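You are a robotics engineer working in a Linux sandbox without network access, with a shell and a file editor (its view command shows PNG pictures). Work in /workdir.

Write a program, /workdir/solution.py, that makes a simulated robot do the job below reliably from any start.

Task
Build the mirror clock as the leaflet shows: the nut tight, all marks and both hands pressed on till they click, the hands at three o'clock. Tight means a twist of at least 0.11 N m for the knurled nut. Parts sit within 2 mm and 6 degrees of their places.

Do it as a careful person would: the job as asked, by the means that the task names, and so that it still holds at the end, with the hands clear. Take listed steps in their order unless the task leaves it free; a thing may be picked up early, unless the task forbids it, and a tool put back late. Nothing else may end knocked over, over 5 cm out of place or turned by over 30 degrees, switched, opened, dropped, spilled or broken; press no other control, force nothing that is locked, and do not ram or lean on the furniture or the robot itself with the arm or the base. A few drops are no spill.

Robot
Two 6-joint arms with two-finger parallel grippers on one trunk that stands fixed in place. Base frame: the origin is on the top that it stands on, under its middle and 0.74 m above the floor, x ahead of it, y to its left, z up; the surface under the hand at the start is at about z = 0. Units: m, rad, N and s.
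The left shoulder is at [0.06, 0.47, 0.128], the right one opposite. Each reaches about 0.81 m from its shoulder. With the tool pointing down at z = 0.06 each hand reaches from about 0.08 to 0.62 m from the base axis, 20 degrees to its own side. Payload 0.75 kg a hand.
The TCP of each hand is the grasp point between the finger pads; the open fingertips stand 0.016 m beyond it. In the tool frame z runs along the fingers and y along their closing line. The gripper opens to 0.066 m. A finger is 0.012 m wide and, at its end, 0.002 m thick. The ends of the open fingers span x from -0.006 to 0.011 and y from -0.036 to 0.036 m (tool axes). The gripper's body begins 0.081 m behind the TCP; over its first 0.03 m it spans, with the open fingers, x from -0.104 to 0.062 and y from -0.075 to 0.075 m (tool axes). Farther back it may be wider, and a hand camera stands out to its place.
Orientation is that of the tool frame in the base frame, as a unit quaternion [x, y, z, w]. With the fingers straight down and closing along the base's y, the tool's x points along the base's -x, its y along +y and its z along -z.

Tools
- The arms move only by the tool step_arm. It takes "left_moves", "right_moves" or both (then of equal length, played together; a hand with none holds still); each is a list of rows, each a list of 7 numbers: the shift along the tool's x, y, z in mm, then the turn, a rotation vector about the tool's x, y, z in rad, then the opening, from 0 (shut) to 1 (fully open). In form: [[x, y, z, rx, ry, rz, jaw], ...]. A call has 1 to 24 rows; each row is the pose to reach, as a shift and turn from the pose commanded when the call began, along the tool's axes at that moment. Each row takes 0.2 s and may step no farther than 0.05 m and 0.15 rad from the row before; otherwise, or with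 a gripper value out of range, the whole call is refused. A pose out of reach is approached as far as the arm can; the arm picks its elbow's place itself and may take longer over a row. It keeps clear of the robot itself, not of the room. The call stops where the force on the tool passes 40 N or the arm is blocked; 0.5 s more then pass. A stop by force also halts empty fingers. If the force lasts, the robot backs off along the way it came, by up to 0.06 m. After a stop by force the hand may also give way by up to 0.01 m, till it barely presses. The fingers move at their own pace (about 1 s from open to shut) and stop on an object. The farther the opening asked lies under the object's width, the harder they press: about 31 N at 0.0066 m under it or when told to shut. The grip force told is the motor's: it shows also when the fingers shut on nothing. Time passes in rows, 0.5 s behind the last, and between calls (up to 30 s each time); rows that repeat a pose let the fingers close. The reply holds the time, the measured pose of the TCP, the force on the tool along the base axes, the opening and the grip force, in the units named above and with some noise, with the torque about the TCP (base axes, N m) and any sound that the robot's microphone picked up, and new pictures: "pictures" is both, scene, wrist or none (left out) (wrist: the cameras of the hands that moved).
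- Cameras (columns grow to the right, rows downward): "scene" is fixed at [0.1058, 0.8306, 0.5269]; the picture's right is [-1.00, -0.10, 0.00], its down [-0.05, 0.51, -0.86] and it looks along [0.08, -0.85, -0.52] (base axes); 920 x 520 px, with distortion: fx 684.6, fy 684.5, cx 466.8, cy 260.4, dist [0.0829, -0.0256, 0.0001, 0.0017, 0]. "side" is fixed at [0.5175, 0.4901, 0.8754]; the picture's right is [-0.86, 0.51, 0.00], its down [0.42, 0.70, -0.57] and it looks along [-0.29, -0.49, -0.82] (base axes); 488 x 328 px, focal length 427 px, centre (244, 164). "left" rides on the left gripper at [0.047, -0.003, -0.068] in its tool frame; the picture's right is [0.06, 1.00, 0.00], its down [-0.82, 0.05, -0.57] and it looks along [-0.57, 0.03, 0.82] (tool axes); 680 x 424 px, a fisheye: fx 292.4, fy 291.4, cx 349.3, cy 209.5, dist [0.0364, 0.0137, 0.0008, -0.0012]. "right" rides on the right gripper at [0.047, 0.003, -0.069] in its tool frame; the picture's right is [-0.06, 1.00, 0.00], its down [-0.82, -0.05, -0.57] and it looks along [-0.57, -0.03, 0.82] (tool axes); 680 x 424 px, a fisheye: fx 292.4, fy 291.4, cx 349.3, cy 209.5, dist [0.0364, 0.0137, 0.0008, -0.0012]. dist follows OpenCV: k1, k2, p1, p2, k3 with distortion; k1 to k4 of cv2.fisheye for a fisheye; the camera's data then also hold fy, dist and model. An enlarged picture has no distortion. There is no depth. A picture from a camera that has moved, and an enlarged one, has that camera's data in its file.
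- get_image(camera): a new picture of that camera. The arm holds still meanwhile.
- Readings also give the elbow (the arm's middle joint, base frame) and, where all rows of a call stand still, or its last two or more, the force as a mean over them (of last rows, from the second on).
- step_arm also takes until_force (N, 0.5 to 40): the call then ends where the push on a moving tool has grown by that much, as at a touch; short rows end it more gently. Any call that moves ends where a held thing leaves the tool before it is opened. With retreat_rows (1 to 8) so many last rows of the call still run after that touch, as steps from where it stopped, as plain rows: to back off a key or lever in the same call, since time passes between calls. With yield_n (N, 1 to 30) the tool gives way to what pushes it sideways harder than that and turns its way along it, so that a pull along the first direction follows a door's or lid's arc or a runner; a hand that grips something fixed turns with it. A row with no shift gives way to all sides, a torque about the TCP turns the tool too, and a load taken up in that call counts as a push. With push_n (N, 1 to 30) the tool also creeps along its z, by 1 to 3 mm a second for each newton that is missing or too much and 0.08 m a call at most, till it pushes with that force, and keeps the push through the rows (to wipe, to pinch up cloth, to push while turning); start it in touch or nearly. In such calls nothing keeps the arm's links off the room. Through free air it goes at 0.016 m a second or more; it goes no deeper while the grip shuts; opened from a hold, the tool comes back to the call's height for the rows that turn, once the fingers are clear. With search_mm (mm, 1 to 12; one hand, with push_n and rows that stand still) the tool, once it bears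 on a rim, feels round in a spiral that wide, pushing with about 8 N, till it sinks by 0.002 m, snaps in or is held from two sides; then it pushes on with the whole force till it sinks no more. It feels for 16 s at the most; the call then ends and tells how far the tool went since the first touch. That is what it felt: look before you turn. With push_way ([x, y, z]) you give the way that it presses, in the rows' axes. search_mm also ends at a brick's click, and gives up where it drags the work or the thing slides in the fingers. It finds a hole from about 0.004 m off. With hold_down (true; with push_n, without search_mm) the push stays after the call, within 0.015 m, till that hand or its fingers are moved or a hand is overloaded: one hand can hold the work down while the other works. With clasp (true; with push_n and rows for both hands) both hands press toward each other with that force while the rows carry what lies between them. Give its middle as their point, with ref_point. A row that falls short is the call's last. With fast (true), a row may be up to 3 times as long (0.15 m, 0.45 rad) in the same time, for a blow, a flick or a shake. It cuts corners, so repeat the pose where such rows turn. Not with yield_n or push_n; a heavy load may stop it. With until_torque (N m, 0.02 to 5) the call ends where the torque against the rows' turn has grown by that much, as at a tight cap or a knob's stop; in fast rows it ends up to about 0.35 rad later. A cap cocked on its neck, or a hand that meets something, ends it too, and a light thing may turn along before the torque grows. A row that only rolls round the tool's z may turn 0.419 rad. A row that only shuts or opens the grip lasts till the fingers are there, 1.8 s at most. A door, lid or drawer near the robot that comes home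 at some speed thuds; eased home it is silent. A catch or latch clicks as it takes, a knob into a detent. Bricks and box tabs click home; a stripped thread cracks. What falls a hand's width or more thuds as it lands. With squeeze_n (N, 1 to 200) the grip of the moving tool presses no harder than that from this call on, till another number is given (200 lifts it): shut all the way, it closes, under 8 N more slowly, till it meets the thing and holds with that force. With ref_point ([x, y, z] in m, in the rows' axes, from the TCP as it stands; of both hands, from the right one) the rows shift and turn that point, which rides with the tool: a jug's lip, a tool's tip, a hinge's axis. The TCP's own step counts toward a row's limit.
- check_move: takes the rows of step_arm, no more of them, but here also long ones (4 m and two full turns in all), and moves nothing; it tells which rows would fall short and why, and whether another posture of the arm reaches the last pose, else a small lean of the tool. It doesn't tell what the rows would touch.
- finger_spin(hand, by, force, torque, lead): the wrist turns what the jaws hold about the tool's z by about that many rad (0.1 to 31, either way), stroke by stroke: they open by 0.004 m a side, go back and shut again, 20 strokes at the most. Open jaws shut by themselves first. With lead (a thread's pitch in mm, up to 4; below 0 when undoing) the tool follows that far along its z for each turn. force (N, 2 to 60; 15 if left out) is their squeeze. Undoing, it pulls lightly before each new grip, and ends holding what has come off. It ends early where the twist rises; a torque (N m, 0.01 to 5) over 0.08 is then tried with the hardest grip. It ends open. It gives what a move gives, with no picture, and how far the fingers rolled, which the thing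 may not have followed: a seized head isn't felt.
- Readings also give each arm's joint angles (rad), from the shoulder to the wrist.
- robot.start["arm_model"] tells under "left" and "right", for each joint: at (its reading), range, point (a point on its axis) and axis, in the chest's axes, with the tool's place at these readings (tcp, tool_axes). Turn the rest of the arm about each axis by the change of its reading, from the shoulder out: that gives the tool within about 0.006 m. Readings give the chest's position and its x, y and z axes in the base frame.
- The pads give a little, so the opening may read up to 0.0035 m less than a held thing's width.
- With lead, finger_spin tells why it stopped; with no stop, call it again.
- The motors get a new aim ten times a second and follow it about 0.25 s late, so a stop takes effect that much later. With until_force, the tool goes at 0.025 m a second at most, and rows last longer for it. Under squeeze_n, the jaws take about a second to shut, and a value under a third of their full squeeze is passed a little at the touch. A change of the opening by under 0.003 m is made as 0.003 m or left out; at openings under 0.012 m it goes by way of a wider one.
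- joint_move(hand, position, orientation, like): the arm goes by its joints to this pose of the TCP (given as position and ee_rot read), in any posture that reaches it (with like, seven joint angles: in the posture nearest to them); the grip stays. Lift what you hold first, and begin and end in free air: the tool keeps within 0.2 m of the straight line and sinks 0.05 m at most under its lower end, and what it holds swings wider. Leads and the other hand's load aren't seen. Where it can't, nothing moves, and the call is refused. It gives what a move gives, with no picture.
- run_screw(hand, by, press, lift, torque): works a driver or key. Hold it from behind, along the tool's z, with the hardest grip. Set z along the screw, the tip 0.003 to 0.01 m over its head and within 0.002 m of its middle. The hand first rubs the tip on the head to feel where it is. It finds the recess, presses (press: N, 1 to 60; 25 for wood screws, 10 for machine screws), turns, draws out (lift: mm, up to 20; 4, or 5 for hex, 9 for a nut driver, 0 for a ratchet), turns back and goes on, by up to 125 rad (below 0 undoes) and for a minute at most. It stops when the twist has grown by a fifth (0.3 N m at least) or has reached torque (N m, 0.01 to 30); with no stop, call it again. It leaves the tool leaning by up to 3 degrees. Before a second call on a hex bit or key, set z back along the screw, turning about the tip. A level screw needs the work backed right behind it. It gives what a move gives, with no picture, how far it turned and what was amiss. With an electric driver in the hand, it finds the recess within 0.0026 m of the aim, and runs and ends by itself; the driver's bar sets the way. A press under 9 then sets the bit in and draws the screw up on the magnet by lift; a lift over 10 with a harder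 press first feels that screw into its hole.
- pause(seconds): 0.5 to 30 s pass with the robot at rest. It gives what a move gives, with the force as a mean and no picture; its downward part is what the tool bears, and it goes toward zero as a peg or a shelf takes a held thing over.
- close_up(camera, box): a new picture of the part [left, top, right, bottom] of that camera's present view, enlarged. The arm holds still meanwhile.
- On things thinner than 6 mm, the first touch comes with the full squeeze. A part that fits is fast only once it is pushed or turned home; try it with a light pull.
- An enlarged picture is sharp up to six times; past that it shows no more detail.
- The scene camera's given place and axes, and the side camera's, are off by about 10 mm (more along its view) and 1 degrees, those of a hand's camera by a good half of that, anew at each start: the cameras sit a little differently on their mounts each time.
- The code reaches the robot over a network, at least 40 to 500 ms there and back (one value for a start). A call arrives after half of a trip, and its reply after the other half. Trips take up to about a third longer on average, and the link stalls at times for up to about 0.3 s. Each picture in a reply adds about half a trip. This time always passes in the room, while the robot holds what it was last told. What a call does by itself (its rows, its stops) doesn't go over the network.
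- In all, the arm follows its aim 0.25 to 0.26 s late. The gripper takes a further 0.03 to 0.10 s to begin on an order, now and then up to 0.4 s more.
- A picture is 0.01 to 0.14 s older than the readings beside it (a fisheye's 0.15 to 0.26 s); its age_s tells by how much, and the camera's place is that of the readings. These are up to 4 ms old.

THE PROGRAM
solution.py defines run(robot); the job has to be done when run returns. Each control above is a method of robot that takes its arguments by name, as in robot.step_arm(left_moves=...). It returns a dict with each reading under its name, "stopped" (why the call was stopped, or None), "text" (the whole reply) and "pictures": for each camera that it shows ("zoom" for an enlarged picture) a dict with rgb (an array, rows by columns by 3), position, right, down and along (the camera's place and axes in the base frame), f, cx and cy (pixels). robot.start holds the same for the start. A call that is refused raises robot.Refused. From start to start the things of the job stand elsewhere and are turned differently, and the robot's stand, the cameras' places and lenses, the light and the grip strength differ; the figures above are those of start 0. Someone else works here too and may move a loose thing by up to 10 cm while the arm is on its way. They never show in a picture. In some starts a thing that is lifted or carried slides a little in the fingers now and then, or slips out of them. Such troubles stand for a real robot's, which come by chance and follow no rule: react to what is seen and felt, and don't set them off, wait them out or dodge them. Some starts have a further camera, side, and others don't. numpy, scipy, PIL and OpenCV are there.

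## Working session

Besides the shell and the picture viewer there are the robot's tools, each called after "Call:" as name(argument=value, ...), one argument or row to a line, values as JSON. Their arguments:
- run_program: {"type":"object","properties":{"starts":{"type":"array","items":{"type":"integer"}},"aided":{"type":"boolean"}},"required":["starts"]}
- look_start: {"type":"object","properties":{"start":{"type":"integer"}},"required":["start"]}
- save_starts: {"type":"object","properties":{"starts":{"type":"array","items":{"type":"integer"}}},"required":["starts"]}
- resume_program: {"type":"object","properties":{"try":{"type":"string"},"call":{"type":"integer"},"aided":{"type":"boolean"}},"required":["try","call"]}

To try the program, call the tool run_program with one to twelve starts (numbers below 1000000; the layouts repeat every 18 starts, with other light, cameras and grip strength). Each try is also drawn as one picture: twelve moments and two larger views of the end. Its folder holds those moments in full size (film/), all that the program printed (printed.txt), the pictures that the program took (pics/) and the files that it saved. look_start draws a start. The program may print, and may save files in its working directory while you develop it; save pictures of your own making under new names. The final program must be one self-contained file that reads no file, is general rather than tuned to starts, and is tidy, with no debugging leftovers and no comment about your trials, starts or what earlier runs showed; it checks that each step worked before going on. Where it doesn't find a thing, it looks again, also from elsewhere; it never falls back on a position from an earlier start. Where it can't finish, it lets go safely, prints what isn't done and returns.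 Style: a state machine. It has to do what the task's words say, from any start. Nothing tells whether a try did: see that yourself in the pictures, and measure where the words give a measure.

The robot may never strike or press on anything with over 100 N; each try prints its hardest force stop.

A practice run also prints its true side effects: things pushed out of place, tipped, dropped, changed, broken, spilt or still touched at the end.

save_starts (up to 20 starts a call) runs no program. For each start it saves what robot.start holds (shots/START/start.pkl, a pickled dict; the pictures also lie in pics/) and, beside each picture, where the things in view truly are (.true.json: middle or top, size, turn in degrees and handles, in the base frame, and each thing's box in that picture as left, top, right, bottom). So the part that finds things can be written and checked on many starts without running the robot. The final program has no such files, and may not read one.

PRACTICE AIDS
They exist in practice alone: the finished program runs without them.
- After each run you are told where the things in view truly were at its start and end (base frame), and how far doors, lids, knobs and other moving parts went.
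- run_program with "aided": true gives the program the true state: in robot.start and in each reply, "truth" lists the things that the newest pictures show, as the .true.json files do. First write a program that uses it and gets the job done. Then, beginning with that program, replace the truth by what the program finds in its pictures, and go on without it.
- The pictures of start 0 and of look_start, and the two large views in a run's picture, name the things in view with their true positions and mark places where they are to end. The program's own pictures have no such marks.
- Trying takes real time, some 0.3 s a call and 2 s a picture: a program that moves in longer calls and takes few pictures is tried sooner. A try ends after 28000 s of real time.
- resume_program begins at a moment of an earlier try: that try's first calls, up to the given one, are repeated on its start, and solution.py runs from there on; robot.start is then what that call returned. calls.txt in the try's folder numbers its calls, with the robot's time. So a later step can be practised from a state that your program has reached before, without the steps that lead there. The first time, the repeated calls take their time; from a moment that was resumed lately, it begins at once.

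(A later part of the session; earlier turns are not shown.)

```bash
cd /workdir && cmp solution.py my/final_037.py && echo same && wc -l src/*.py && cat src/h_job.py
```

```text
same
   207 src/a_geometry.py
   182 src/b_dial.py
    91 src/c_chain.py
   101 src/d_calibration.py
   245 src/e_arm.py
   363 src/f_parts.py
   208 src/g_plan.py
   733 src/h_job.py
  2130 total


# ---------------------------------------------------------------- the job

SPINDLE_TOP = 0.038
FORCES = (4, 9, 14, 18, 22, 25, 28)  # N, the steps in which a part is pressed home
SNUG, TIGHT = 0.07, 0.16  # N m; the latter has a margin over the 0.11 asked
NEAR_SEAT = 0.0016  # from this height on, the nut may meet its seat in a stroke
WOUND_BACK = 2.6  # rad, the hand's heading where a stroke on the nut begins
ASKEW, ALLOWED = np.radians([2.5, 6])  # how far off a part may point before it is pressed home, and after
SURVEYS = (((-1.3, 0.38, -0.5), (-1.0, 0.3, 0), (-0.75, 0.22, 0.5), (-0.5, 0.22, -0.5)),  # bearing, span, heading of the left hand
           ((-1.0, 0.3, -0.5), (-1.0, 0.22, -0.5), (-1.0, 0.22, 0.5), (-0.75, 0.3, 0)),
           ((-1.3, 0.22, -0.5), (-1.0, 0.22, 0), (-0.75, 0.3, 0.5), (-0.75, 0.3, -0.5)))
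PATIENCE = {'choose': 60, 'look': 40, 'survey': 5, 'screw': 8}  # tries of a state for one part; 12 for the others


class Seat:
    """Where a part belongs, in the dial frame. It comes free `entry` above that, and is let go within `engaged` of it."""

    def __init__(self, kind, place, entry, engaged, hour=None):
        self.kind, self.place, self.entry, self.engaged = kind, place, entry, engaged
        self.name = kind.name + (f' at {hour}' if hour else '')
        self.clicks = kind.is_mark or kind.is_hand

    def skew(self, part):
        """By how much a part, with this pose relative to the seat, points the wrong way."""
        return min(abs(wrap(yaw_of(part @ turn))) for turn in self.kind.turns)


def leaflet():
    """The seats in the leaflet's order."""
    seats = [Seat(kind, socket_pose(hour) @ pose(rot_z(np.pi / 4), -0.005 * UP), 0.005, 0.0025, hour)
             for kind, hours in ((RED, (12, 3, 6, 9)), (YELLOW, (1, 5, 7, 11)), (GREEN, (2, 4, 8, 10))) for hour in hours]
    return seats + [Seat(kind, pose(rot_z(yaw), z * UP), SPINDLE_TOP - z, engaged) for kind, yaw, z, engaged in (
        (ROSETTE, 0, 0, 0.002), (NUT, 0, 0.010, 0.006), (HOUR_HAND, -np.pi / 2, 0.021, 0.003), (MINUTE_HAND, 0, 0.0315, 0.003))]


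def solids(kind, T):
    return [(points, points[:, 2].max()) for points in (apply(T, solid) for solid in kind.solids)]


class Thing:
    """A loose part: at first only a blob that may be of several kinds, and with a pose once it is recognised."""

    def __init__(self, blob):
        self.colour, self.shunned, self.doubts, self.sightings = blob.colour, [], 0, 1
        self.glimpse(blob)

    def glimpse(self, blob):
        self.kinds, self.place, self.outline, self.distance = blob.kinds, blob.place, blob.outline, blob.distance
        self.pose = None

    def know(self, kind, T):
        self.kinds, self.place, self.outline, self.pose = [kind], apply(T, kind.centre), apply(T, kind.corners), T

    def shapes(self):
        return [(self.outline, self.place[2] + 0.01)] if self.pose is None else solids(self.kinds[0], self.pose)


class Job:
    """The state machine. Each state is a method that does one step and returns the next state."""

    def __init__(self, robot):
        self.robot = robot
        self.arms = [Arm(robot, side) for side in ('left', 'right')]
        self.todo, self.done, self.things, self.faults = leaflet(), [], [], []
        self.dial = self.leaflet_at = None
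        self.seat = self.thing = self.held = self.grip_width = self.goal = None
        self.calibrated = self.dial_seen = self.delivered = self.tightened = False
        self.tries = Counter()  # of each state, since the last part was seated

    def run(self):
        state = self.calibrate
        while state:
            self.tries[state.__name__] += 1
            try:
                state = state()
            except Exception as trouble:
                print(f'{self.seat.name if self.seat else "start"}, {state.__name__}: {trouble}')
                state = None if state == self.give_up else self.recover
            if state not in (None, self.give_up) and self.tries[state.__name__] >= PATIENCE.get(state.__name__, 12):
                state = self.give_up
        left = [seat.name for seat in self.todo] + self.faults
        print('Not done: ' + ', '.join(left) if left else 'The clock is built.')

    # ------------------------------------------------------------ getting about

    def relief(self, without=None):
        shapes = [(ring(0.055, 0, 16), 0.09), (np.r_[ring(0.025, 0, 12), ring(0.025, 0, 12) - [0.1, 0, 0]], TALL)]
        for arm in self.arms:
            shapes += [(ring(radius, 0, 24) + arm.chain.shoulder, top) for radius, top in ((0.1, 0.01), (0.072, 0.07), (0.055, TALL))]
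        if self.dial is not None:
            shapes += [(lattice([0.2 + 0.44 * z, 0.5], [-0.23, 0.23], [0]) + self.leaflet_at, z + 0.04) for z in np.arange(0, 0.3, 0.04)]
            shapes += [(ring(radius, 0, 48) + self.dial[:3, 3], self.dial[2, 3] + top)
                       for radius, top in ((DIAL_RADIUS, 0), (0.004, SPINDLE_TOP))]
        for seat in self.done:
            shapes += solids(seat.kind, self.dial @ seat.place)
        for thing in self.things:
            shapes += thing.shapes() if thing is not without else []
        return Relief(shapes)

    def points(self, opening):
        """Points on the gripper and on what it holds, in the hand frame."""
        if self.held is None:
            return hand_points(max(opening, self.arm.width))
        return np.r_[hand_points(self.arm.width), apply(self.held, self.seat.kind.cloud)]

    def travel(self, goal, opening=None):
        arm = self.arm
        arm.sync()
        arm.go(goal, opening, via=plan_path(arm, self.relief(), goal, self.points(opening or 0)))
        if not near(arm.hand, goal, 0.015, 0.12):
            arm.command, arm.synced = arm.read, False
            raise Trouble(f'the {arm.side} arm did not get there')

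    def post(self, bearing, span, z, heading=0.0, lean=0.0):
        """A hand pose given from the working arm's shoulder."""
        turn = pose(rot_z(bearing), self.arm.chain.shoulder * [1, 1, 0])
        return turn @ pose(rot_z(heading) @ rot_y(lean), [span, 0, z])

    def over_dial(self, back, aside, z, heading=0.0, lean=0.0):
        """A hand pose given from the dial's middle, as seen from the working arm's shoulder."""
        chain, middle = self.arm.chain, self.dial[:3, 3]
        span = min(chain.span(middle) - back, 0.51)
        return self.post(chain.bearing(middle) + aside / span, span, z, heading, lean)

    def on_dial(self, place):
        return norm((place - self.dial[:3, 3])[:2]) < DIAL_RADIUS and place[2] > 0.025

    def levels(self, blob):
        """The heights at which a part that is seen there may rest. A hand may lie on the dial and reach out over its rim."""
        face = self.dial[2, 3]
        if self.on_dial(blob.place):
            return np.array([face, face - 0.005])
        return np.array([MAT_Z, 0] + [face] * any(kind.is_hand for kind in blob.kinds))

    def park(self):
        place = self.post(0.0, 0.25, 0.17)
        if not near(self.arm.hand, place, 0.03, 0.3):
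            self.travel(place)

    def use(self, arm):
        if arm is not self.arm:
            self.park()
            self.arm = arm

    def nearest_arm(self, point):
        return min(self.arms, key=lambda arm: arm.chain.span(point))

    def lift_clear(self):
        """Lifts the hand straight up till it, and what it holds, is clear of all below."""
        arm = self.arm
        rise = self.relief().rise(apply(arm.hand, self.points(0)), Relief.TIGHT)[0]
        arm.rise(float(np.clip(rise + 0.012, 0.02, 0.07)), 0.012)

    def holding(self):
        return self.held is not None and abs(self.arm.width - self.grip_width + 0.0012) < 0.003

    def let_go(self):
        arm = self.arm
        if arm.synced or self.holding():
            with suppress(Trouble):
                arm.bear(arm.hand, 0)
        self.held = None
        arm.grip(arm.width + SPARE)

    # ------------------------------------------------------------ seeing

    def dial_in(self, picture):
        """The dial's pose in the camera's frame and its covariance, or None."""
        to_camera = inv(self.arm.camera(picture))
        seen = None if self.dial is None else fit_dial(picture, to_camera @ self.dial)
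        if seen is None:
            rough = spot_dial(picture, inv(to_camera))
            seen = None if rough is None else fit_dial(picture, to_camera @ rough)
        return seen

    def see_dial(self):
        picture = self.arm.photo()
        seen = self.dial_in(picture)
        self.dial_seen = seen is not None
        if not self.dial_seen:
            raise Trouble('the dial is not in sight')
        self.dial = self.arm.camera(picture) @ seen[0]

    def blobs(self, picture):
        """The blobs in a picture that may be loose parts."""
        camera = self.arm.camera(picture)
        taken = [(seat.kind.colour, apply(self.dial @ seat.place, seat.kind.centre)) for seat in self.done]
        taken += [('yellow', apply(self.dial, z * UP)) for z in (0.01, 0.025)]

        def loose(blob):
            ray = unit(blob.place - camera[:3, 3])
            off_trunk = norm(blob.place[:2]) > (0.12 if blob.colour == 'white' else 0.055)
            ahead, aside, _ = blob.place - self.leaflet_at
            off_leaflet = ahead < (0.205 if abs(aside) < 0.23 else 0.25)
            return (blob.uncut and blob.distance < 0.48 and off_trunk and off_leaflet and blob.place[0] > -0.1
                    and all(colour != blob.colour or norm(np.cross(point - blob.place, ray)) > 0.014 for colour, point in taken))
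        return [blob for blob in find_blobs(picture, camera, self.dial) if loose(blob)]

    def glance(self):
        """Takes a picture and notes the parts in it."""
        blobs = self.blobs(self.arm.photo())
        for blob in blobs:
            known = [thing for thing in self.things if thing.colour == blob.colour and norm(thing.place - blob.place) < 0.022]
            if not known:
                self.things.append(Thing(blob))
                continue
            thing = min(known, key=lambda thing: norm(thing.place - blob.place))
            thing.sightings += 1
            if thing.pose is None and thing.kinds and blob.distance < thing.distance:
                thing.glimpse(blob)
        return blobs

    def measure(self, kind, guesses, leash):
        """The part's pose near one of the guesses, from an enlarged picture, and how well the picture bears it out."""
        arm = self.arm
        middle, half = (kind.middle + [0.012, 0, 0], 0.032) if kind.is_hand else (kind.middle, kind.radius + 0.011)
        picture = arm.zoom(apply(guesses[0], middle), half)
        camera, fitter = arm.camera(picture), Fitter(picture, arm, self.dial)
        best = guesses[0], 0.0
        for guess in guesses:
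            def held_by(T):
                T = camera @ T
                return leash(apply(T, kind.middle) - apply(guess, kind.middle), rotvec(T[:3, :3] @ guess[:3, :3].T))
            T, score = fitter.refine(kind, inv(camera) @ guess, held_by, (0.004, 0.002, 0.0012, 0.0007, 0.0004))
            if score > best[1]:
                best = camera @ T, score
            if score > 0.75:
                break
        return best

    def inspect(self):
        """Measures where the dial is and how the part sits in the fingers."""
        arm, kind = self.arm, self.seat.kind
        if not self.holding():
            raise Trouble('the part is no longer in the hand')
        self.see_dial()
        hand = arm.camera(arm.picture) @ inv(arm.mount)
        give = np.array([0.01, 0.0005, 0.003, 0.02, 0.05, 0.3 if kind.is_hand else 0.05])
        slips = [pose(rot_y(turn), [aside, 0, -drop]) for aside, drop, turn in (
            (0, 0, 0), (0, 0.004, 0), (0, 0, 0.3), (0, 0, -0.3), (0.004, 0, 0), (-0.004, 0, 0))]
        guesses = [hand @ slip @ self.held @ turn for turn in kind.skews for slip in slips]
        part, score = self.measure(kind, guesses, lambda shift, turn: np.r_[shift @ hand[:3, :3], turn @ hand[:3, :3]] / give)
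        if score < 0.45:
            raise Trouble('the part is not seen well in the hand')
        self.held = inv(hand) @ part

    def measure_seated(self, seat, heights):
        """A part's pose relative to its seat, where it sits about one of these heights above that; or None."""
        self.see_dial()
        place = self.dial @ seat.place
        give = np.array([0.0001, 0.0001, 0.01, 0.01, 0.01, 1])
        guesses = [lifted(place, height) @ turn for turn in seat.kind.skews for height in heights]
        part, score = self.measure(seat.kind, guesses, lambda shift, turn: np.r_[shift, turn] / give)
        return inv(place) @ part if score > 0.5 else None

    def look_at_seat(self, seat, heights):
        """The same, from as many sides as it takes."""
        seen = (self.measure_seated(seat, heights) for _ in self.views(apply(self.dial @ seat.place, 0.008 * UP)))
        return next((part for part in seen if part is not None), None)

    def views(self, point, wish=lambda rays: 0):
        """Takes the hand to one view of the point after another, and yields the direction toward the camera in each."""
        arm, used = self.arm, []
        for _ in range(4):
            self.travel(plan_view(arm, self.relief(), point,
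                                  lambda rays: wish(rays) + sum(12 * np.exp((rays @ ray - 1) / 0.08) for ray in used)), FULL_OPENING)
            used.append(unit((arm.hand @ arm.mount)[:3, 3] - point))
            yield used[-1]

    # ------------------------------------------------------------ states: finding things

    def calibrate(self):
        """Finds the dial, and from several views of it the true shape of each arm."""
        calibration = Calibration(self.arms)

        def take_in(picture):
            seen = self.dial_in(picture)
            if seen is not None:
                if calibration.dial is None:
                    rough = self.arm.camera(picture) @ seen[0]
                    calibration.begin(pose(rot_z(yaw_of(rough)), [*rough[:2, 3], DIAL_Z]))
                calibration.add(self.arm, picture, *seen)
                self.dial = calibration.dial
                self.leaflet_at = self.dial[:3, 3] * [1, 1, 0]
        for self.arm in self.arms:
            self.arm.find_mount()
            take_in(self.arm.picture)
        for arm in self.arms[::-1]:
            self.use(arm)
            for bearing in (-1.1, -0.8, -1.4):
                if self.dial is None:
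                    self.travel(self.post(bearing * arm.sign, 0.42, 0.22, lean=0.2))
                    take_in(arm.photo())
            if self.dial is None:
                continue
            for view in ((0.06, 0, 0.14), (0.05, 0.04, 0.12, -1.1), (0.14, 0, 0.12, 0, -0.35), (0.05, -0.04, 0.12, 1.1)):
< truncated lines 312-409 >
...hift / 0.003, turn / [0.01, 0.01, 0.05]])
            if score < 0.5:
                return False
            thing.know(kind, part)
        thing.shunned.append(grasp)
        held = inv(grasp) @ thing.pose
        above = grasp @ pose(p=[0, 0, 0.016])
        arm.go(above, self.grip_width + SPARE, via=[grasp @ pose(p=[0, 0, 0.035])], shift=0.015)
        arm.settle(grasp @ pose(p=[0, 0, 0.011]), 0.0015, 0.002)
        arm.correct(arm.miss(grasp), True)
        if arm.miss(grasp)[2] < -0.0055:
            raise Trouble('the fingers do not get down round the part')
        arm.settle(grasp, 0.002, 0.0012, 2)
        if arm.miss(grasp)[2] < -0.002:
            arm.bear(arm.hand, 0)
        arm.grip(0)
        held[[0, 2], 3] += (apply(inv(arm.hand), apply(thing.pose, kind.middle)) - apply(held, kind.middle))[[0, 2]]
        self.held = held
        if not self.holding():
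            raise Trouble('the fingers did not close on the part')
        return True

    def draw_out(self):
        """Draws the held part aside where it reaches under the dial's rim."""
        arm = self.arm
        nearest = min((apply(arm.hand @ self.held, self.seat.kind.cloud) - self.dial[:3, 3]) * [1, 1, 0], key=norm)
        if norm(nearest) < DIAL_RADIUS + 0.003 and self.thing.place[2] < self.dial[2, 3] - 0.01:
            arm.go(pose(p=(DIAL_RADIUS + 0.008) * unit(nearest) - nearest + 0.004 * UP) @ arm.hand, shift=0.008)

    def pick(self):
        if not self.take():
            return self.look
        self.things = [other for other in self.things if norm(other.place - self.thing.place) > 0.012]
        self.draw_out()
        self.lift_clear()
        return self.carry

    def carry(self):
        """Brings the part over its seat and measures both there, till the plan no longer changes."""
        arm = self.arm
        for rounds in range(4):
            self.goal = plan_seating(arm, self.relief(), self.seat.kind, self.dial @ self.seat.place, self.held, 6 if rounds else 0.1)
            if self.goal is None or self.held[2, 2] < 0.9:
                return self.set_down
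            hover = lifted(self.goal, self.seat.entry + 0.011 * (1 + self.tries['find_dial'] % 3))
            if rounds and near(arm.hand, hover, 0.007, 0.1):
                return self.insert
            self.travel(hover)
            self.inspect()
        raise Trouble('the part does not come to rest over its seat')

    def set_down(self):
        """Sets the part on the dial's face, to take it anew in a better way or with the other arm."""
        arm, kind = self.arm, self.seat.kind
        next_arm = self.nearest_arm((self.dial @ self.seat.place)[:3, 3])
        for rounds in range(2):
            spot = plan_spot(arm, self.relief(), kind, self.held, self.dial, next_arm)
            if rounds == 0 or not near(arm.hand, lifted(spot, 0.012), 0.007, 0.1):
                self.travel(lifted(spot, 0.012))
            if rounds == 0:
                with suppress(Trouble):
                    self.inspect()
            if not self.holding():
                raise Trouble('the part is no longer in the hand')
        arm.settle(lifted(spot, 0.004), 0.003, 0.0015, 2)
        for _ in range(5):
            height = arm.hand[2, 3]
            arm.bear(spot, 2.5)
            if arm.hand[2, 3] > height - 0.0005 and arm.miss(spot)[2] > -0.002:
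                break
        self.thing.know(kind, arm.hand @ self.held)
        self.thing.shunned, self.thing.doubts = [], -1
        self.let_go()
        arm.go(arm.hand @ pose(p=[0, 0, 0.03]), shift=0.012)
        self.things.append(self.thing)
        return self.choose

    def height(self):
        return self.arm.hand[2, 3] - self.goal[2, 3]

    def work_down(self):
        """Lowers the held part to where it is engaged, and wiggles it where it catches. Tells whether it got there."""
        arm, catches, caught = self.arm, 0, False
        while self.height() > self.seat.engaged and not arm.clicked:
            before = self.height()
            if caught or before < self.seat.engaged + 0.005 or before > self.seat.entry - 0.001:
                arm.bear(self.goal, 3)
            else:
                arm.correct(arm.miss(lifted(self.goal, before - 0.005)), True)
            caught = self.height() > max(before - 0.0008, self.seat.engaged) and not arm.clicked
            if caught:
                catches += 1
                if catches > 5:
                    return False
                arm.bear(self.goal, 1)
                if not arm.clicked:
                    arm.wiggle(0.0009 * catches ** 0.75)
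        return True

    def push(self, forces):
        """Bears down harder and harder till it clicks."""
        for force in forces:
            if not self.arm.clicked:
                self.arm.bear(self.goal, force)

    def true_up(self):
        """Tells whether the held part is seen to be on the spindle; if so, turns it to the way that it should point."""
        self.inspect()
        place = self.dial @ self.seat.place
        self.goal, off = place @ inv(self.held), apply(inv(place) @ self.arm.hand, self.held[:3, 3])
        if off[2] + 2 * norm(off[:2]) > self.seat.entry:
            return False
        self.arm.bear(self.goal, 2, rows=5)
        return True

    def leave(self):
        """Leaves the held part on its seat."""
        self.let_go()
        self.delivered = True
        self.arm.go(lifted(self.goal, self.height() + self.seat.kind.height + 0.002), shift=0.008)

    def insert(self):
        """Puts the held part into its socket or onto the spindle, and pushes it home as far as the grip allows."""
        arm, seat = self.arm, self.seat
        arm.clicked = False
        arm.settle(lifted(self.goal, seat.entry + 0.004), 0.001, 0.0015)
        arm.correct(arm.miss(lifted(self.goal, seat.entry - 0.001)), False)
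        engaged = self.work_down()
        if seat.kind.is_hand and not arm.clicked:
            with suppress(Trouble):
                engaged = self.true_up()
        if not engaged and (seat.kind.is_hand or self.tries['insert'] % 3):  # other parts may yet drop in when let go
            raise Trouble('the part does not go in')
        self.push([6 if seat.kind.is_mark else 3])  # under a harder push, the part would slide or turn in the grip
        if not self.holding():
            raise Trouble('the part is no longer in the hand')
        self.leave()
        return self.screw if seat.kind is NUT else self.press if seat.kind.is_mark and not arm.clicked else self.check

    def press(self):
        """Presses on the part's top with the fingertips."""
        arm, kind = self.arm, self.seat.kind
        turn = self.goal[:3, :3]
        corner = turn @ [-0.005 * np.clip(turn[2, 0] / 0.05, -1, 1), 0, 0]
        top = apply(self.dial @ self.seat.place, kind.height * UP)
        self.goal = pose(turn, top - corner)
        self.travel(lifted(self.goal, 0.012))
        arm.grip(0.011 if kind.is_mark else 0.008 if kind is HOUR_HAND else 0.001)
        arm.settle(lifted(self.goal, 0.006), 0.0012, 0.002)
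        arm.correct(arm.miss(lifted(self.goal, 0.001)), False)
        self.push(FORCES)
        arm.bear(self.goal, 0)
        arm.go(lifted(self.goal, 0.012), shift=0.008)
        return self.check

    def nut_grasp(self, heading, offset):
        """The hand pose that takes the seated nut that far from the fingers' middle, toward the axis that they roll about."""
        place = apply(self.dial @ self.seat.place, (NUT.tips + 0.0005) * UP)
        return pose(rot_z(self.arm.chain.bearing(place) + heading), place) @ pose(p=[-offset, 0, 0])

    def wind_back(self, heading, height):
        """Takes the hand over the nut, which is about that high above its seat. Gives the height as seen."""
        arm, hover = self.arm, lifted(self.nut_grasp(heading, 0.001), height + 0.013)
        if norm(arm.miss(hover)[:3]) < 0.015:
            arm.roll(heading - arm.chain.heading(arm.hand), 0.4)
        self.travel(hover, NUT.width + SPARE)
        nut = self.measure_seated(self.seat, [height, 0.009, 0.001])
        if nut is None:
            raise Trouble('the nut is not seen on the spindle')
        return nut[2, 3]

    def take_nut(self, heading, height):
        """Closes the fingers on the nut. Near its seat it has to sit in their middle, or it rolls out as it gets tight."""
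        arm = self.arm
        for _ in range(4):
            self.goal = self.nut_grasp(heading, 0.002 if height > NEAR_SEAT else 0.0005)
            arm.settle(lifted(self.goal, height + 0.005), 0.0015, 0.002)
            arm.settle(lifted(self.goal, height), 0.0012, 0.0013, 3)
            arm.grip(0)
            self.held, self.grip_width = inv(self.goal) @ self.dial @ self.seat.place, NUT.width
            if height > NEAR_SEAT:
                return
            self.inspect()
            if abs(self.held[0, 3]) < 0.002 and self.held[2, 3] > -0.0065:
                return
            self.let_go()
        raise Trouble('the nut does not sit well between the fingers')

    @contextmanager
    def nut_in_hand(self, heading, height):
        """Takes the nut and bears on it; afterwards lets it go whatever happens."""
        try:
            self.take_nut(heading, height)
            self.work_down()
            self.arm.bear(self.goal, 4)
            yield
        finally:
            self.let_go()
        self.arm.rise(0.012, 0.008)
        self.arm.sync()

    def stroke(self, height, angle):
        """Turns the nut by that much in one call. Tells whether it was found snug on the way."""
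        with self.nut_in_hand(-np.sign(angle) * WOUND_BACK, height):
            self.arm.roll(angle, abs(angle) / 23.5, until_torque=SNUG)
            return 'torque' in str(self.arm.stopped)

    def tighten(self, height):
        """Turns the snug nut on in small steps. Gives the greatest torque that it took."""
        friction, torques = np.mean([self.arm.torque_after(-0.05) for _ in range(2)]), [0]
        with self.nut_in_hand(WOUND_BACK, height):
            while len(torques) < 8 and max(torques) < TIGHT + 0.03:
                torques.append(self.arm.torque_after(-0.05) - friction)
        return max(torques)

    def screw(self):
        """Runs the nut down stroke by stroke, slowly near its seat, and tightens it."""
        self.use(self.nearest_arm(self.dial[:3, 3]))
        height, snug = self.seat.engaged, False
        for _ in range(24):
            height = self.wind_back(WOUND_BACK, height)
            if snug and height < 0.0012:
                torque = self.tighten(height)
                snug, self.tightened = torque > SNUG, torque > TIGHT
                if self.tightened:
                    return self.straighten
            else:
                snug = self.stroke(height, -2 * WOUND_BACK if height > NEAR_SEAT else -2.4)
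        raise Trouble('the nut does not get tight')

    def straighten(self):
        """Makes sure that the rosette has not turned with the nut; else undoes the nut a little and turns the rosette back."""
        nut, rosette = self.seat, self.done[-1]
        part = self.look_at_seat(rosette, [0])
        if part is None or rosette.skew(part) < 0.8 * ALLOWED or self.tries['straighten'] > 3:
            self.note_skew(rosette, part)
            return self.tick_off
        self.tightened = False
        for _ in range(6):
            if not self.stroke(self.wind_back(-WOUND_BACK, 0), 2):
                break
        self.thing.know(ROSETTE, self.dial @ rosette.place @ part)
        self.thing.shunned, self.seat = [], self.done.pop()
        try:
            if self.take():
                self.true_up()
        finally:
            self.done.append(rosette)
            self.seat = nut
            self.let_go()
        self.lift_clear()
        return self.screw

    def note_skew(self, seat, part):
        if part is not None and seat.skew(part) > ALLOWED:
            self.faults.append(f'the {seat.name} is fixed {np.degrees(seat.skew(part)):.0f} degrees off')

    def check(self):
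        """Makes sure that the part is seated: by its click or its tightness, and by sight where that is not enough."""
        arm, seat, kind = self.arm, self.seat, self.seat.kind
        if kind.is_mark and arm.clicked:
            return self.tick_off
        if kind is NUT and self.tightened:
            return self.straighten
        part = self.look_at_seat(seat, np.linspace(0, seat.entry, 4))
        if seat.clicks and arm.clicked:
            self.note_skew(seat, part)
            return self.tick_off
        if part is None:
            self.delivered = False
            raise Trouble('the part is not seen on its seat')
        if kind is NUT:
            return self.screw
        straight = kind.is_mark or seat.skew(part) < (ASKEW if kind.is_hand else 0.7 * ALLOWED)
        if straight and part[2, 3] < seat.engaged + 0.001:
            if not seat.clicks:
                return self.tick_off
            if self.tries['press'] < 2 * self.tries['insert']:
                return self.press
        self.thing.know(kind, self.dial @ seat.place @ part)
        self.thing.shunned = []
        self.things.append(self.thing)
        self.delivered = False
        return self.pick

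    def tick_off(self):
        self.todo.remove(self.seat)
        self.done.append(self.seat)
        self.goal, self.delivered, self.arm.clicked = None, False, False
        self.tries.clear()
        return self.choose

    # ------------------------------------------------------------ states: trouble and the end

    def recover(self):
        """Gets the hand clear, and finds out how things stand."""
        arm = self.arm
        if not self.holding():
            if self.held is not None and self.goal is not None and near(arm.hand, self.goal, 0.06, 0.3):
                self.delivered = True
            self.held = None
            arm.grip(arm.width + SPARE)
        place = arm.hand[:3, 3].copy()
        self.lift_clear()
        arm.sync()
        if not self.calibrated:
            return self.calibrate
        if not self.dial_seen:
            return self.find_dial
        if self.holding():
            return self.set_down if self.tries['carry'] % 3 == 0 else self.carry
        if self.delivered:
            return self.check
        place[2] = 0.014
        self.look_round(place)
        return self.choose

    def find_dial(self):
        """Looks for the dial from higher up, each time from another side."""
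        back, aside = ((0.05, 0), (0.05, 0.09), (0.05, -0.09), (0.14, 0))[(self.tries['find_dial'] - 1) % 4]
        self.travel(self.over_dial(back, aside, 0.19))
        self.see_dial()
        return self.recover

    def give_up(self):
        if self.holding():
            self.set_down()
        self.lift_clear()
        self.finish()

    def finish(self):
        self.park()


def run(robot):
    Job(robot).run()
```

```bash
cd /workdir && cat src/g_plan.py && cat bx.sh o_min.py o_all.py
```

```text
# ---------------------------------------------------------------- planning

VIEW = pose(p=[-0.012, 0, 0.05])  # from a grasp to where the hand looks at it
TALL = 1.0
LEANS = np.array([pose(rot_y(a)) for a in np.linspace(-0.6, 0.6, 13)])
YAWS = np.array([pose(rot_z(a)) for a in np.arange(24) * np.pi / 12])
CRUISE, OVER_FOOT = 0.09, 0.14  # the least height of a longer move, and of any move near the arm's foot
SPARE = 0.013  # by how much the fingers open beyond a part


def hand_points(opening):
    """Points on the gripper in the hand frame; all but the fingers' are set low to leave them more room."""
    fingers = [lattice([-0.0065 - 0.3 * z, 0.0055 + 0.2 * z],
                       np.outer([-1, 1], [opening / 2, min(opening / 2 + 0.002 + 0.5 * z, 0.075)]).ravel(), [z])
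               for z in (0, 0.005, 0.01, 0.018, 0.028, 0.04, 0.055)]
    rail = lattice([-0.03, 0, 0.03], np.linspace(-0.078, 0.078, 7), [0.075])
    bracket = lattice(np.linspace(0.03, 0.11, 4), [-0.03, 0, 0.03], [0.088, 0.14])
    camera = lattice([-0.065, -0.045, -0.025], [-0.025, 0, 0.025], [0.062])
    return np.concatenate([*fingers, rail, bracket, camera, ring(0.035, 0, 8) + WRIST])


class Relief:
    """A height map of what stands on the table, made of convex shapes: each is some points and its top."""

    STEP, CORNER, SHAPE = 0.002, np.array([-0.3, -0.8]), (800, 550)
    TIGHT, WIDE = 0.002, 0.012

    def __init__(self, shapes):
        heights = np.zeros(self.SHAPE, np.float32)
        for points, top in sorted(shapes, key=lambda shape: shape[1]):
            cv2.fillConvexPoly(heights, cv2.convexHull(self.cells(points)), float(top))
        self.maps = {margin: cv2.dilate(heights, cv2.getStructuringElement(cv2.MORPH_ELLIPSE, (size, size)))
                     for margin in (self.TIGHT, self.WIDE) for size in [2 * round(margin / self.STEP) + 1]}

    def cells(self, points):
        cells = np.round((points[..., :2] - self.CORNER) / self.STEP)
        return np.clip(cells, 0, np.array(self.SHAPE[::-1]) - 1).astype(np.int32)

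    def rise(self, points, margin):
        """How far each set of points has to rise to clear all low things, and whether a tall one is in its way."""
        cells = self.cells(points)
        heights = self.maps[margin][cells[..., 1], cells[..., 0]]
        return (np.where(heights < TALL, heights, 0) - points[..., 2]).max(-1), (heights >= TALL).any(-1)

    def crowding(self, arm, hands, points):
        """The cost of how near to other things the hand, with these points, and the forearm come in each pose."""
        wrist = (hands[:, :3, :3] @ WRIST + hands[:, :3, 3])[:, None]
        back = (arm.chain.shoulder - wrist) * [1, 1, 0]
        along = wrist + np.linspace(0, 1, 10)[:, None] * (back - 0.12 * unit(back))
        aside = 0.035 * np.cross(UP, unit(back))
        points = np.concatenate([points @ np.swapaxes(hands[:, :3, :3], 1, 2) + hands[:, None, :3, 3],
                                 along + aside, along - aside], 1)
        (tight, blocked), (wide, close) = self.rise(points, self.TIGHT), self.rise(points, self.WIDE)
        return np.where(blocked, np.inf, (tight > 0) * (40 + 2000 * tight) + 3 * (wide > 0) + 5 * close)

    def cost(self, arm, hands, points, steepest=np.pi):
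        """How awkward and how crowded each hand pose is; infinite where it cannot be had or leans more than `steepest`."""
        wrist = hands[..., :3, :3] @ WRIST + hands[..., :3, 3] - arm.chain.shoulder
        reach = np.linalg.norm(wrist + 0.03 * UP, axis=-1)
        tilt = np.arccos(np.clip(hands[..., 2, 2], -1, 1))
        heading = wrap(np.arctan2(hands[..., 1, 0], hands[..., 0, 0]) - np.arctan2(wrist[..., 1], wrist[..., 0]))
        costs = (tilt / 0.3) ** 2 + (heading / 1.5) ** 2 + (np.maximum(reach - 0.55, 0) / 0.025) ** 2
        possible = (reach < REACH) & (np.abs(heading) < 2.85) & (tilt < steepest)
        costs[possible] += self.crowding(arm, hands[possible], points) + cramping(arm, hands[possible], points)
        return np.where(possible, costs, np.inf)


def cramping(arm, hands, points):
    """The cost of how near the hand, with these points, comes to the room that the robot keeps round the arm's foot."""
    points = points @ np.swapaxes(hands[:, :3, :3], 1, 2) + hands[:, None, :3, 3]
    room = np.interp(points[..., 2], [0, 0.115, 0.145], [0.1, 0.088, 0.05])
    depth = (room - np.linalg.norm(points[..., :2] - arm.chain.shoulder[:2], axis=-1)).max(-1, initial=-1)
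    return np.where(depth < 0.028, (np.maximum(depth + 0.02, 0) / 0.006) ** 2, np.inf)


def cheapest(arm, hands, costs, opening, approach=()):
    """The index of the cheapest hand pose that the arm can take, by way of the approach's poses from it; or None."""
    for k in np.argsort(costs)[:min(60, np.isfinite(costs).sum())]:
        if arm.can_take([*(hands[k] @ T for T in approach), hands[k]], opening):
            return k
    return None


def plan_view(arm, relief, point, dislike):
    """A pose from which the hand looks at the point; dislike(rays) is the cost of the directions toward the camera."""
    hands = (pose(p=point) @ YAWS[:, None] @ LEANS[::2] @ VIEW).reshape(-1, 4, 4)
    hands, extra = np.r_[hands, hands @ pose(p=[-0.012, 0, 0.05])], np.repeat([0, 8], len(hands))
    rays = unit((hands @ arm.mount)[:, :3, 3] - point)
    k = cheapest(arm, hands, relief.cost(arm, hands, hand_points(FULL_OPENING)) + dislike(rays) + extra, FULL_OPENING)
    if k is None:
        raise Trouble('no pose to look from')
    return hands[k]


def grasps(arm, kind, part, floor):
    """Hand poses that take the part, the width between the fingers in each, and the cost of how poorly each holds it."""
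    depth = 0.004 if kind.is_mark else 0.003
    ways = [(turn[:3, 1], [0, 0, kind.tips + depth], kind.width, 0) for turn in kind.turns]
    if kind.is_hand:
        ways.append((-ways[0][0], *ways[0][1:3], 8))  # with its blade toward the camera, it is seen and held less well
    if kind.is_mark:
        ways += [(sense * UP, kind.middle, kind.height, 0) for sense in (-1, 1)]
    if kind.is_mark or kind is NUT:  # close by the arm's foot, there may be only one way to get at it
        outward, aside = rot_z(arm.chain.bearing(part[:3, 3])).T[:2] @ part[:3, :3]
        ways += [(aside, kind.middle + shift * outward, np.ptp(kind.corners @ aside), 15 + 5000 * shift) for shift in (0.003, 0.006)]
    tips = lattice([-0.005, 0.005], [-(kind.width + SPARE) / 2, (kind.width + SPARE) / 2], [0])
    hands, widths, costs = [], [], []
    for axis, point, width, cost in ways:
        across = part[:3, :3] @ axis
        if abs(across[2]) < 0.45:
            up = unit(UP - across[2] * across)
            leaning = pose(np.c_[np.cross(across, up), across, up], apply(part, point)) @ LEANS @ pose(p=-depth * UP)
            lift = np.maximum(floor + 0.0025 - (leaning[:, 2, :3] @ tips.T).min(1) - leaning[:, 2, 3], 0) / leaning[:, 2, 2]
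            leaning[:, :3, 3] += lift[:, None] * leaning[:, :3, 2]
            hands.append(leaning)
            widths += [width] * len(lift)
            costs.append(cost + (lift / 0.0015) ** 2 + (across[2] / 0.12) ** 2)
    if not hands:
        raise Trouble(f'the {kind.name} lies so that it cannot be taken')
    return np.concatenate(hands), np.array(widths), np.concatenate(costs)


def seating(arm, relief, kind, seat, helds):
    """For each way of holding the part and each of its turns: the hand pose that seats it, and its cost."""
    hands = seat @ kind.turns @ inv(helds)[:, None]
    return hands, relief.cost(arm, lifted(hands, 0.003), hand_points(kind.width + SPARE), 0.42)


def landing(kind, helds):
    """For each way of holding the part and each lean of the hand: the cost of how it lands when it is let go."""
    tilt = np.arccos(np.clip((LEANS @ helds[:, None])[..., 2, 2], -1, 1))
    lying = np.where((np.abs(tilt - np.pi / 2) < 0.42) & kind.is_mark, 30 + ((tilt - np.pi / 2) / 0.2) ** 2, np.inf)
    return np.where(tilt < 0.65, (tilt / 0.22) ** 2, lying)


def plan_grasp(arm, relief, kind, part, seat, shunned):
    """The hand pose that takes the part so that it can be seated, or else set down well; the width it takes, and its cost."""
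    foot = foot_of(kind, part)
    on_edge = 0.1 < tilt_of(part) < 1.2 and foot < MAT_Z / 2
    hands, widths, costs = grasps(arm, kind, part, foot + on_edge * (MAT_Z - 0.001))
    helds = inv(hands) @ part
    direct = seating(arm, relief, kind, seat, helds)[1].min(1)
    indirect = 12 + (landing(kind, helds) + (np.arccos(LEANS[:, 2, 2]) / 0.3) ** 2).min(1)
    costs += (relief.cost(arm, hands, hand_points(kind.width + SPARE)) + np.minimum(direct, indirect)
              + relief.crowding(arm, hands @ VIEW, hand_points(FULL_OPENING)))
    if kind is ROSETTE:
        costs += (helds[:, 0, 2] / 0.1) ** 2
    for hand in shunned:
        costs += 15 * (np.einsum('kij,ij->k', hands[:, :3, :3], hand[:3, :3]) > 1 + 2 * np.cos(0.35))
    k = cheapest(arm, hands, costs, kind.width + SPARE, [VIEW])
    return (None, None, np.inf) if k is None else (hands[k], widths[k], costs[k])


def plan_seating(arm, relief, kind, seat, held, inertia):
    """The hand pose in which the held part sits at its seat, or None; inertia is the cost of turning the hand for it."""
    hands, costs = (x[0] for x in seating(arm, relief, kind, seat, held[None]))
    k = cheapest(arm, hands, costs + inertia * np.linalg.norm(hands[:, :3, :3] - arm.hand[:3, :3], axis=(1, 2)), arm.width)
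    return None if k is None else hands[k]


def plan_spot(arm, relief, kind, held, dial, next_arm):
    """A hand pose in which the held part rests on the dial's free face, where the next arm can take it."""
    parts = LEANS @ held
    leans = LEANS.copy()
    leans[:, :2, 3] = -(parts[:, :3, :3] @ kind.middle + parts[:, :3, 3])[:, :2]
    leans[:, 2, 3] = [-foot_of(kind, part) for part in parts]
    spots = np.array([pose(p=p) for p in apply(dial, np.r_[ring(0.046, 0, 12), ring(0.058, 0, 12)])])
    hands = spots[:, None, None] @ YAWS[:, None] @ leans
    far = np.array([max(next_arm.chain.span(spot[:3, 3]) - 0.45, 0) / 0.04 for spot in spots])
    points = np.r_[hand_points(arm.width + SPARE), apply(held, kind.cloud)]
    costs = relief.cost(arm, lifted(hands, 0.002), points) + landing(kind, held[None])[0] + far[:, None, None] ** 2
    hands = hands.reshape(-1, 4, 4)
    k = cheapest(arm, hands, costs.ravel() + 0.1 * np.linalg.norm(hands[:, :3, :3] - arm.hand[:3, :3], axis=(1, 2)), arm.width)
    if k is None:
        raise Trouble(f'no place to set the {kind.name} down')
    return hands[k]


def plan_path(arm, relief, goal, points):
    """Poses by which the hand, with these points, gets to the goal: over low things, and round tall ones."""
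    chain, start = arm.chain, arm.hand
    if near(start, goal, 0.008, 0.15):
        return []
    free = [*(chain.shoulder + rot_z(-0.75 * arm.sign) @ [0.3, 0, 0])[:2], 0.1]
    turned_to = [pose(rot_z(chain.bearing(free) - chain.bearing(T[:3, 3])) @ T[:3, :3], free) for T in (start, goal)]
    best = None
    for stops in ([], turned_to[1:], turned_to[:1], turned_to):
        poses = [start]
        for a, b in zip([start, *stops], [*stops, goal]):
            count = 1 + int(max(norm(a[:3, 3] - b[:3, 3]) / 0.025, abs(chain.heading(a) - chain.heading(b)) / 0.13))
            poses += [chain.between(a, b, (k + 1) / count) for k in range(count)]
        crowding = relief.crowding(arm, lifted(np.array(poses), 0.5), points)
        faults = np.minimum(crowding / 50, 2).sum() + 0.5 * len(stops)
        if best is None or faults < best[0]:
            best = faults, poses
        if faults < 0.5:
            break
    poses = best[1]
    for spread in (True, False):
        needs = np.array([max(T[2, 3] + max(relief.rise(apply(T, points), relief.WIDE)[0] + 0.01, 0),
                              OVER_FOOT * (chain.span(T[:3, 3]) < NEAR_FOOT)) for T in poses])
        if spread:
            needs = np.max([needs, np.r_[needs[1:], 0], np.r_[0, needs[:-1]]], 0).clip(CRUISE * (not near(start, goal, 0.08, np.pi)))
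        heights = np.minimum(np.maximum.accumulate(needs), np.maximum.accumulate(needs[::-1])[::-1])
        poses = [chain.within_reach(lifted(T, z - T[2, 3])) for T, z in zip(poses, heights)]
    return [T for T in poses if arm.posture(T) is not None]
#!/bin/bash
# experiment build: library + dev wrapper + given files
cd /workdir; cat src/[a-y]_*.py devrobot.py "$@" > solution.py; python3 -m py_compile solution.py
ONLY=lambda s:s.kind is MINUTE_HAND
LIMIT=420
ONLY=None
```

```bash
cd /workdir && sed -n 305,415p src/h_job.py
```

```text
        self.calibrated = self.dial_seen = True
        return self.survey

    def survey(self):
        """Both arms look over their sides of the table, each time from other places."""
        self.things = []
        for arm in sorted(self.arms, key=lambda arm: arm is not self.arm):
            self.use(arm)
            for bearing, span, heading in SURVEYS[(self.tries['survey'] - 1) % len(SURVEYS)]:
                self.travel(self.post(bearing * arm.sign, span, 0.2, heading * arm.sign, 0.4), FULL_OPENING)
                self.glance()
        return self.choose

    def choose(self):
        """Takes up the leaflet's next step: a part for it, a seat and an arm."""
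        if not self.todo:
            return self.finish
        kind = self.todo[0].kind
        things = ([thing for thing in self.things if kind in thing.kinds]
                  or [thing for thing in self.things if thing.colour == kind.colour and thing.pose is None and not thing.doubts])
        if not things:
            return self.survey
        self.thing = thing = min(things, key=lambda thing: thing.doubts + 2 * (thing.sightings < 2) - self.on_dial(thing.place)
                                 + self.arm.chain.span(thing.place))
        owner = self.nearest_arm(thing.place)
        self.seat = min((seat for seat in self.todo if seat.kind is kind), key=lambda seat: sum(
            arm.chain.span((self.dial @ seat.place)[:3, 3]) ** 8 * (1 if arm is owner else -1) for arm in self.arms))
        part, relief = pose(p=thing.place - kind.centre) if thing.pose is None else thing.pose, self.relief(thing)
        costs = {arm: plan_grasp(arm, relief, kind, part, self.dial @ self.seat.place, thing.shunned)[2] for arm in self.arms}
        self.use(min(self.arms, key=lambda arm: min(costs[arm], 500) + (arm is not owner) * (3 if thing.pose is None else 0.5)))
        return self.look

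    def look(self):
        """Looks closely at the chosen thing, from further sides while it is unclear what it is or which end is up."""
        arm, thing = self.arm, self.thing
        thing.doubts += 1
        best, missed, sighted = (None, None, 0.0), 0, False

        def end_on(rays):
            return 30 * (np.abs(rays @ best[1][:3, 2]) < 0.45) if best[2] > 0.6 and best[0].is_mark else 0

        def at_thing(blobs):
            return sorted((blob for blob in blobs if blob.colour == thing.colour and norm(blob.place - thing.place) < 0.03),
                          key=lambda blob: norm(blob.place - thing.place))
        for ray in self.views(thing.place, end_on):
            blobs = at_thing(self.glance())
            size = max([0.02, *(blob.length for blob in blobs), *(2 * kind.radius for kind in thing.kinds)])
            picture = arm.zoom(thing.place, size / 2 + 0.012 + 0.015 * missed)
            fitter, blobs = Fitter(picture, arm, self.dial), at_thing(self.blobs(picture))[:1] + blobs[:1]
            sighted |= bool(blobs)
            for blob in blobs + [thing] * (thing.pose is not None):
                kind, part, score = recognise(fitter, arm.camera(picture), blob, self.levels(blob))
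                if kind and kind.is_mark and abs(ray @ part[:3, 2]) < 0.3:
                    score = min(score, 0.61)
                if score > best[2]:
                    best = kind, part, score
                if score > 0.6:
                    break
            missed += best[2] < 0.45
            if best[2] > 0.75 or missed >= min(thing.sightings, 2):
                break
        if best[2] > 0.6:
            thing.know(*best[:2])
            return self.pick if best[0] is self.seat.kind else self.choose
        if not sighted:
            self.things.remove(thing)
            if thing.sightings > 1:
                self.look_round(thing.place)
        elif thing.doubts >= 2:
            thing.kinds, thing.pose = [], None
        return self.choose

    def look_round(self, point):
        """Looks for parts near a point from above, from two sides."""
        for side in (1, -1):
            wish = unit(rot_z(self.arm.chain.bearing(point)) @ [-0.3, 0.3 * side, 1])
            with suppress(Trouble):
                self.travel(plan_view(self.arm, self.relief(), point + 0.06 * UP, lambda rays: 40 * (1 - rays @ wish)), FULL_OPENING)
                self.glance()

    # ------------------------------------------------------------ states: moving a part

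    def take(self):
        """Closes the fingers on the chosen thing. Tells whether that still lay where it was seen."""
        arm, thing, kind = self.arm, self.thing, self.seat.kind
        for again in (True, False):
            grasp, self.grip_width, _ = plan_grasp(arm, self.relief(thing), kind, thing.pose, self.dial @ self.seat.place,
                                                   thing.shunned)
            if grasp is None:
                raise Trouble('the part is out of reach')
            if not again or near(arm.hand, grasp @ VIEW, 0.02, 0.35):
                break
            self.travel(grasp @ VIEW, FULL_OPENING)
            part, score = self.measure(kind, [thing.pose], lambda shift, turn: np.r_[shift / 0.003, turn / [0.01, 0.01, 0.05]])
            if score < 0.5:
                return False
            thing.know(kind, part)
        thing.shunned.append(grasp)
        held = inv(grasp) @ thing.pose
        above = grasp @ pose(p=[0, 0, 0.016])
        arm.go(above, self.grip_width + SPARE, via=[grasp @ pose(p=[0, 0, 0.035])], shift=0.015)
        arm.settle(grasp @ pose(p=[0, 0, 0.011]), 0.0015, 0.002)
        arm.correct(arm.miss(grasp), True)
        if arm.miss(grasp)[2] < -0.0055:
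            raise Trouble('the fingers do not get down round the part')
        arm.settle(grasp, 0.002, 0.0012, 2)
        if arm.miss(grasp)[2] < -0.002:
            arm.bear(arm.hand, 0)
        arm.grip(0)
        held[[0, 2], 3] += (apply(inv(arm.hand), apply(thing.pose, kind.middle)) - apply(held, kind.middle))[[0, 2]]
        self.held = held
```

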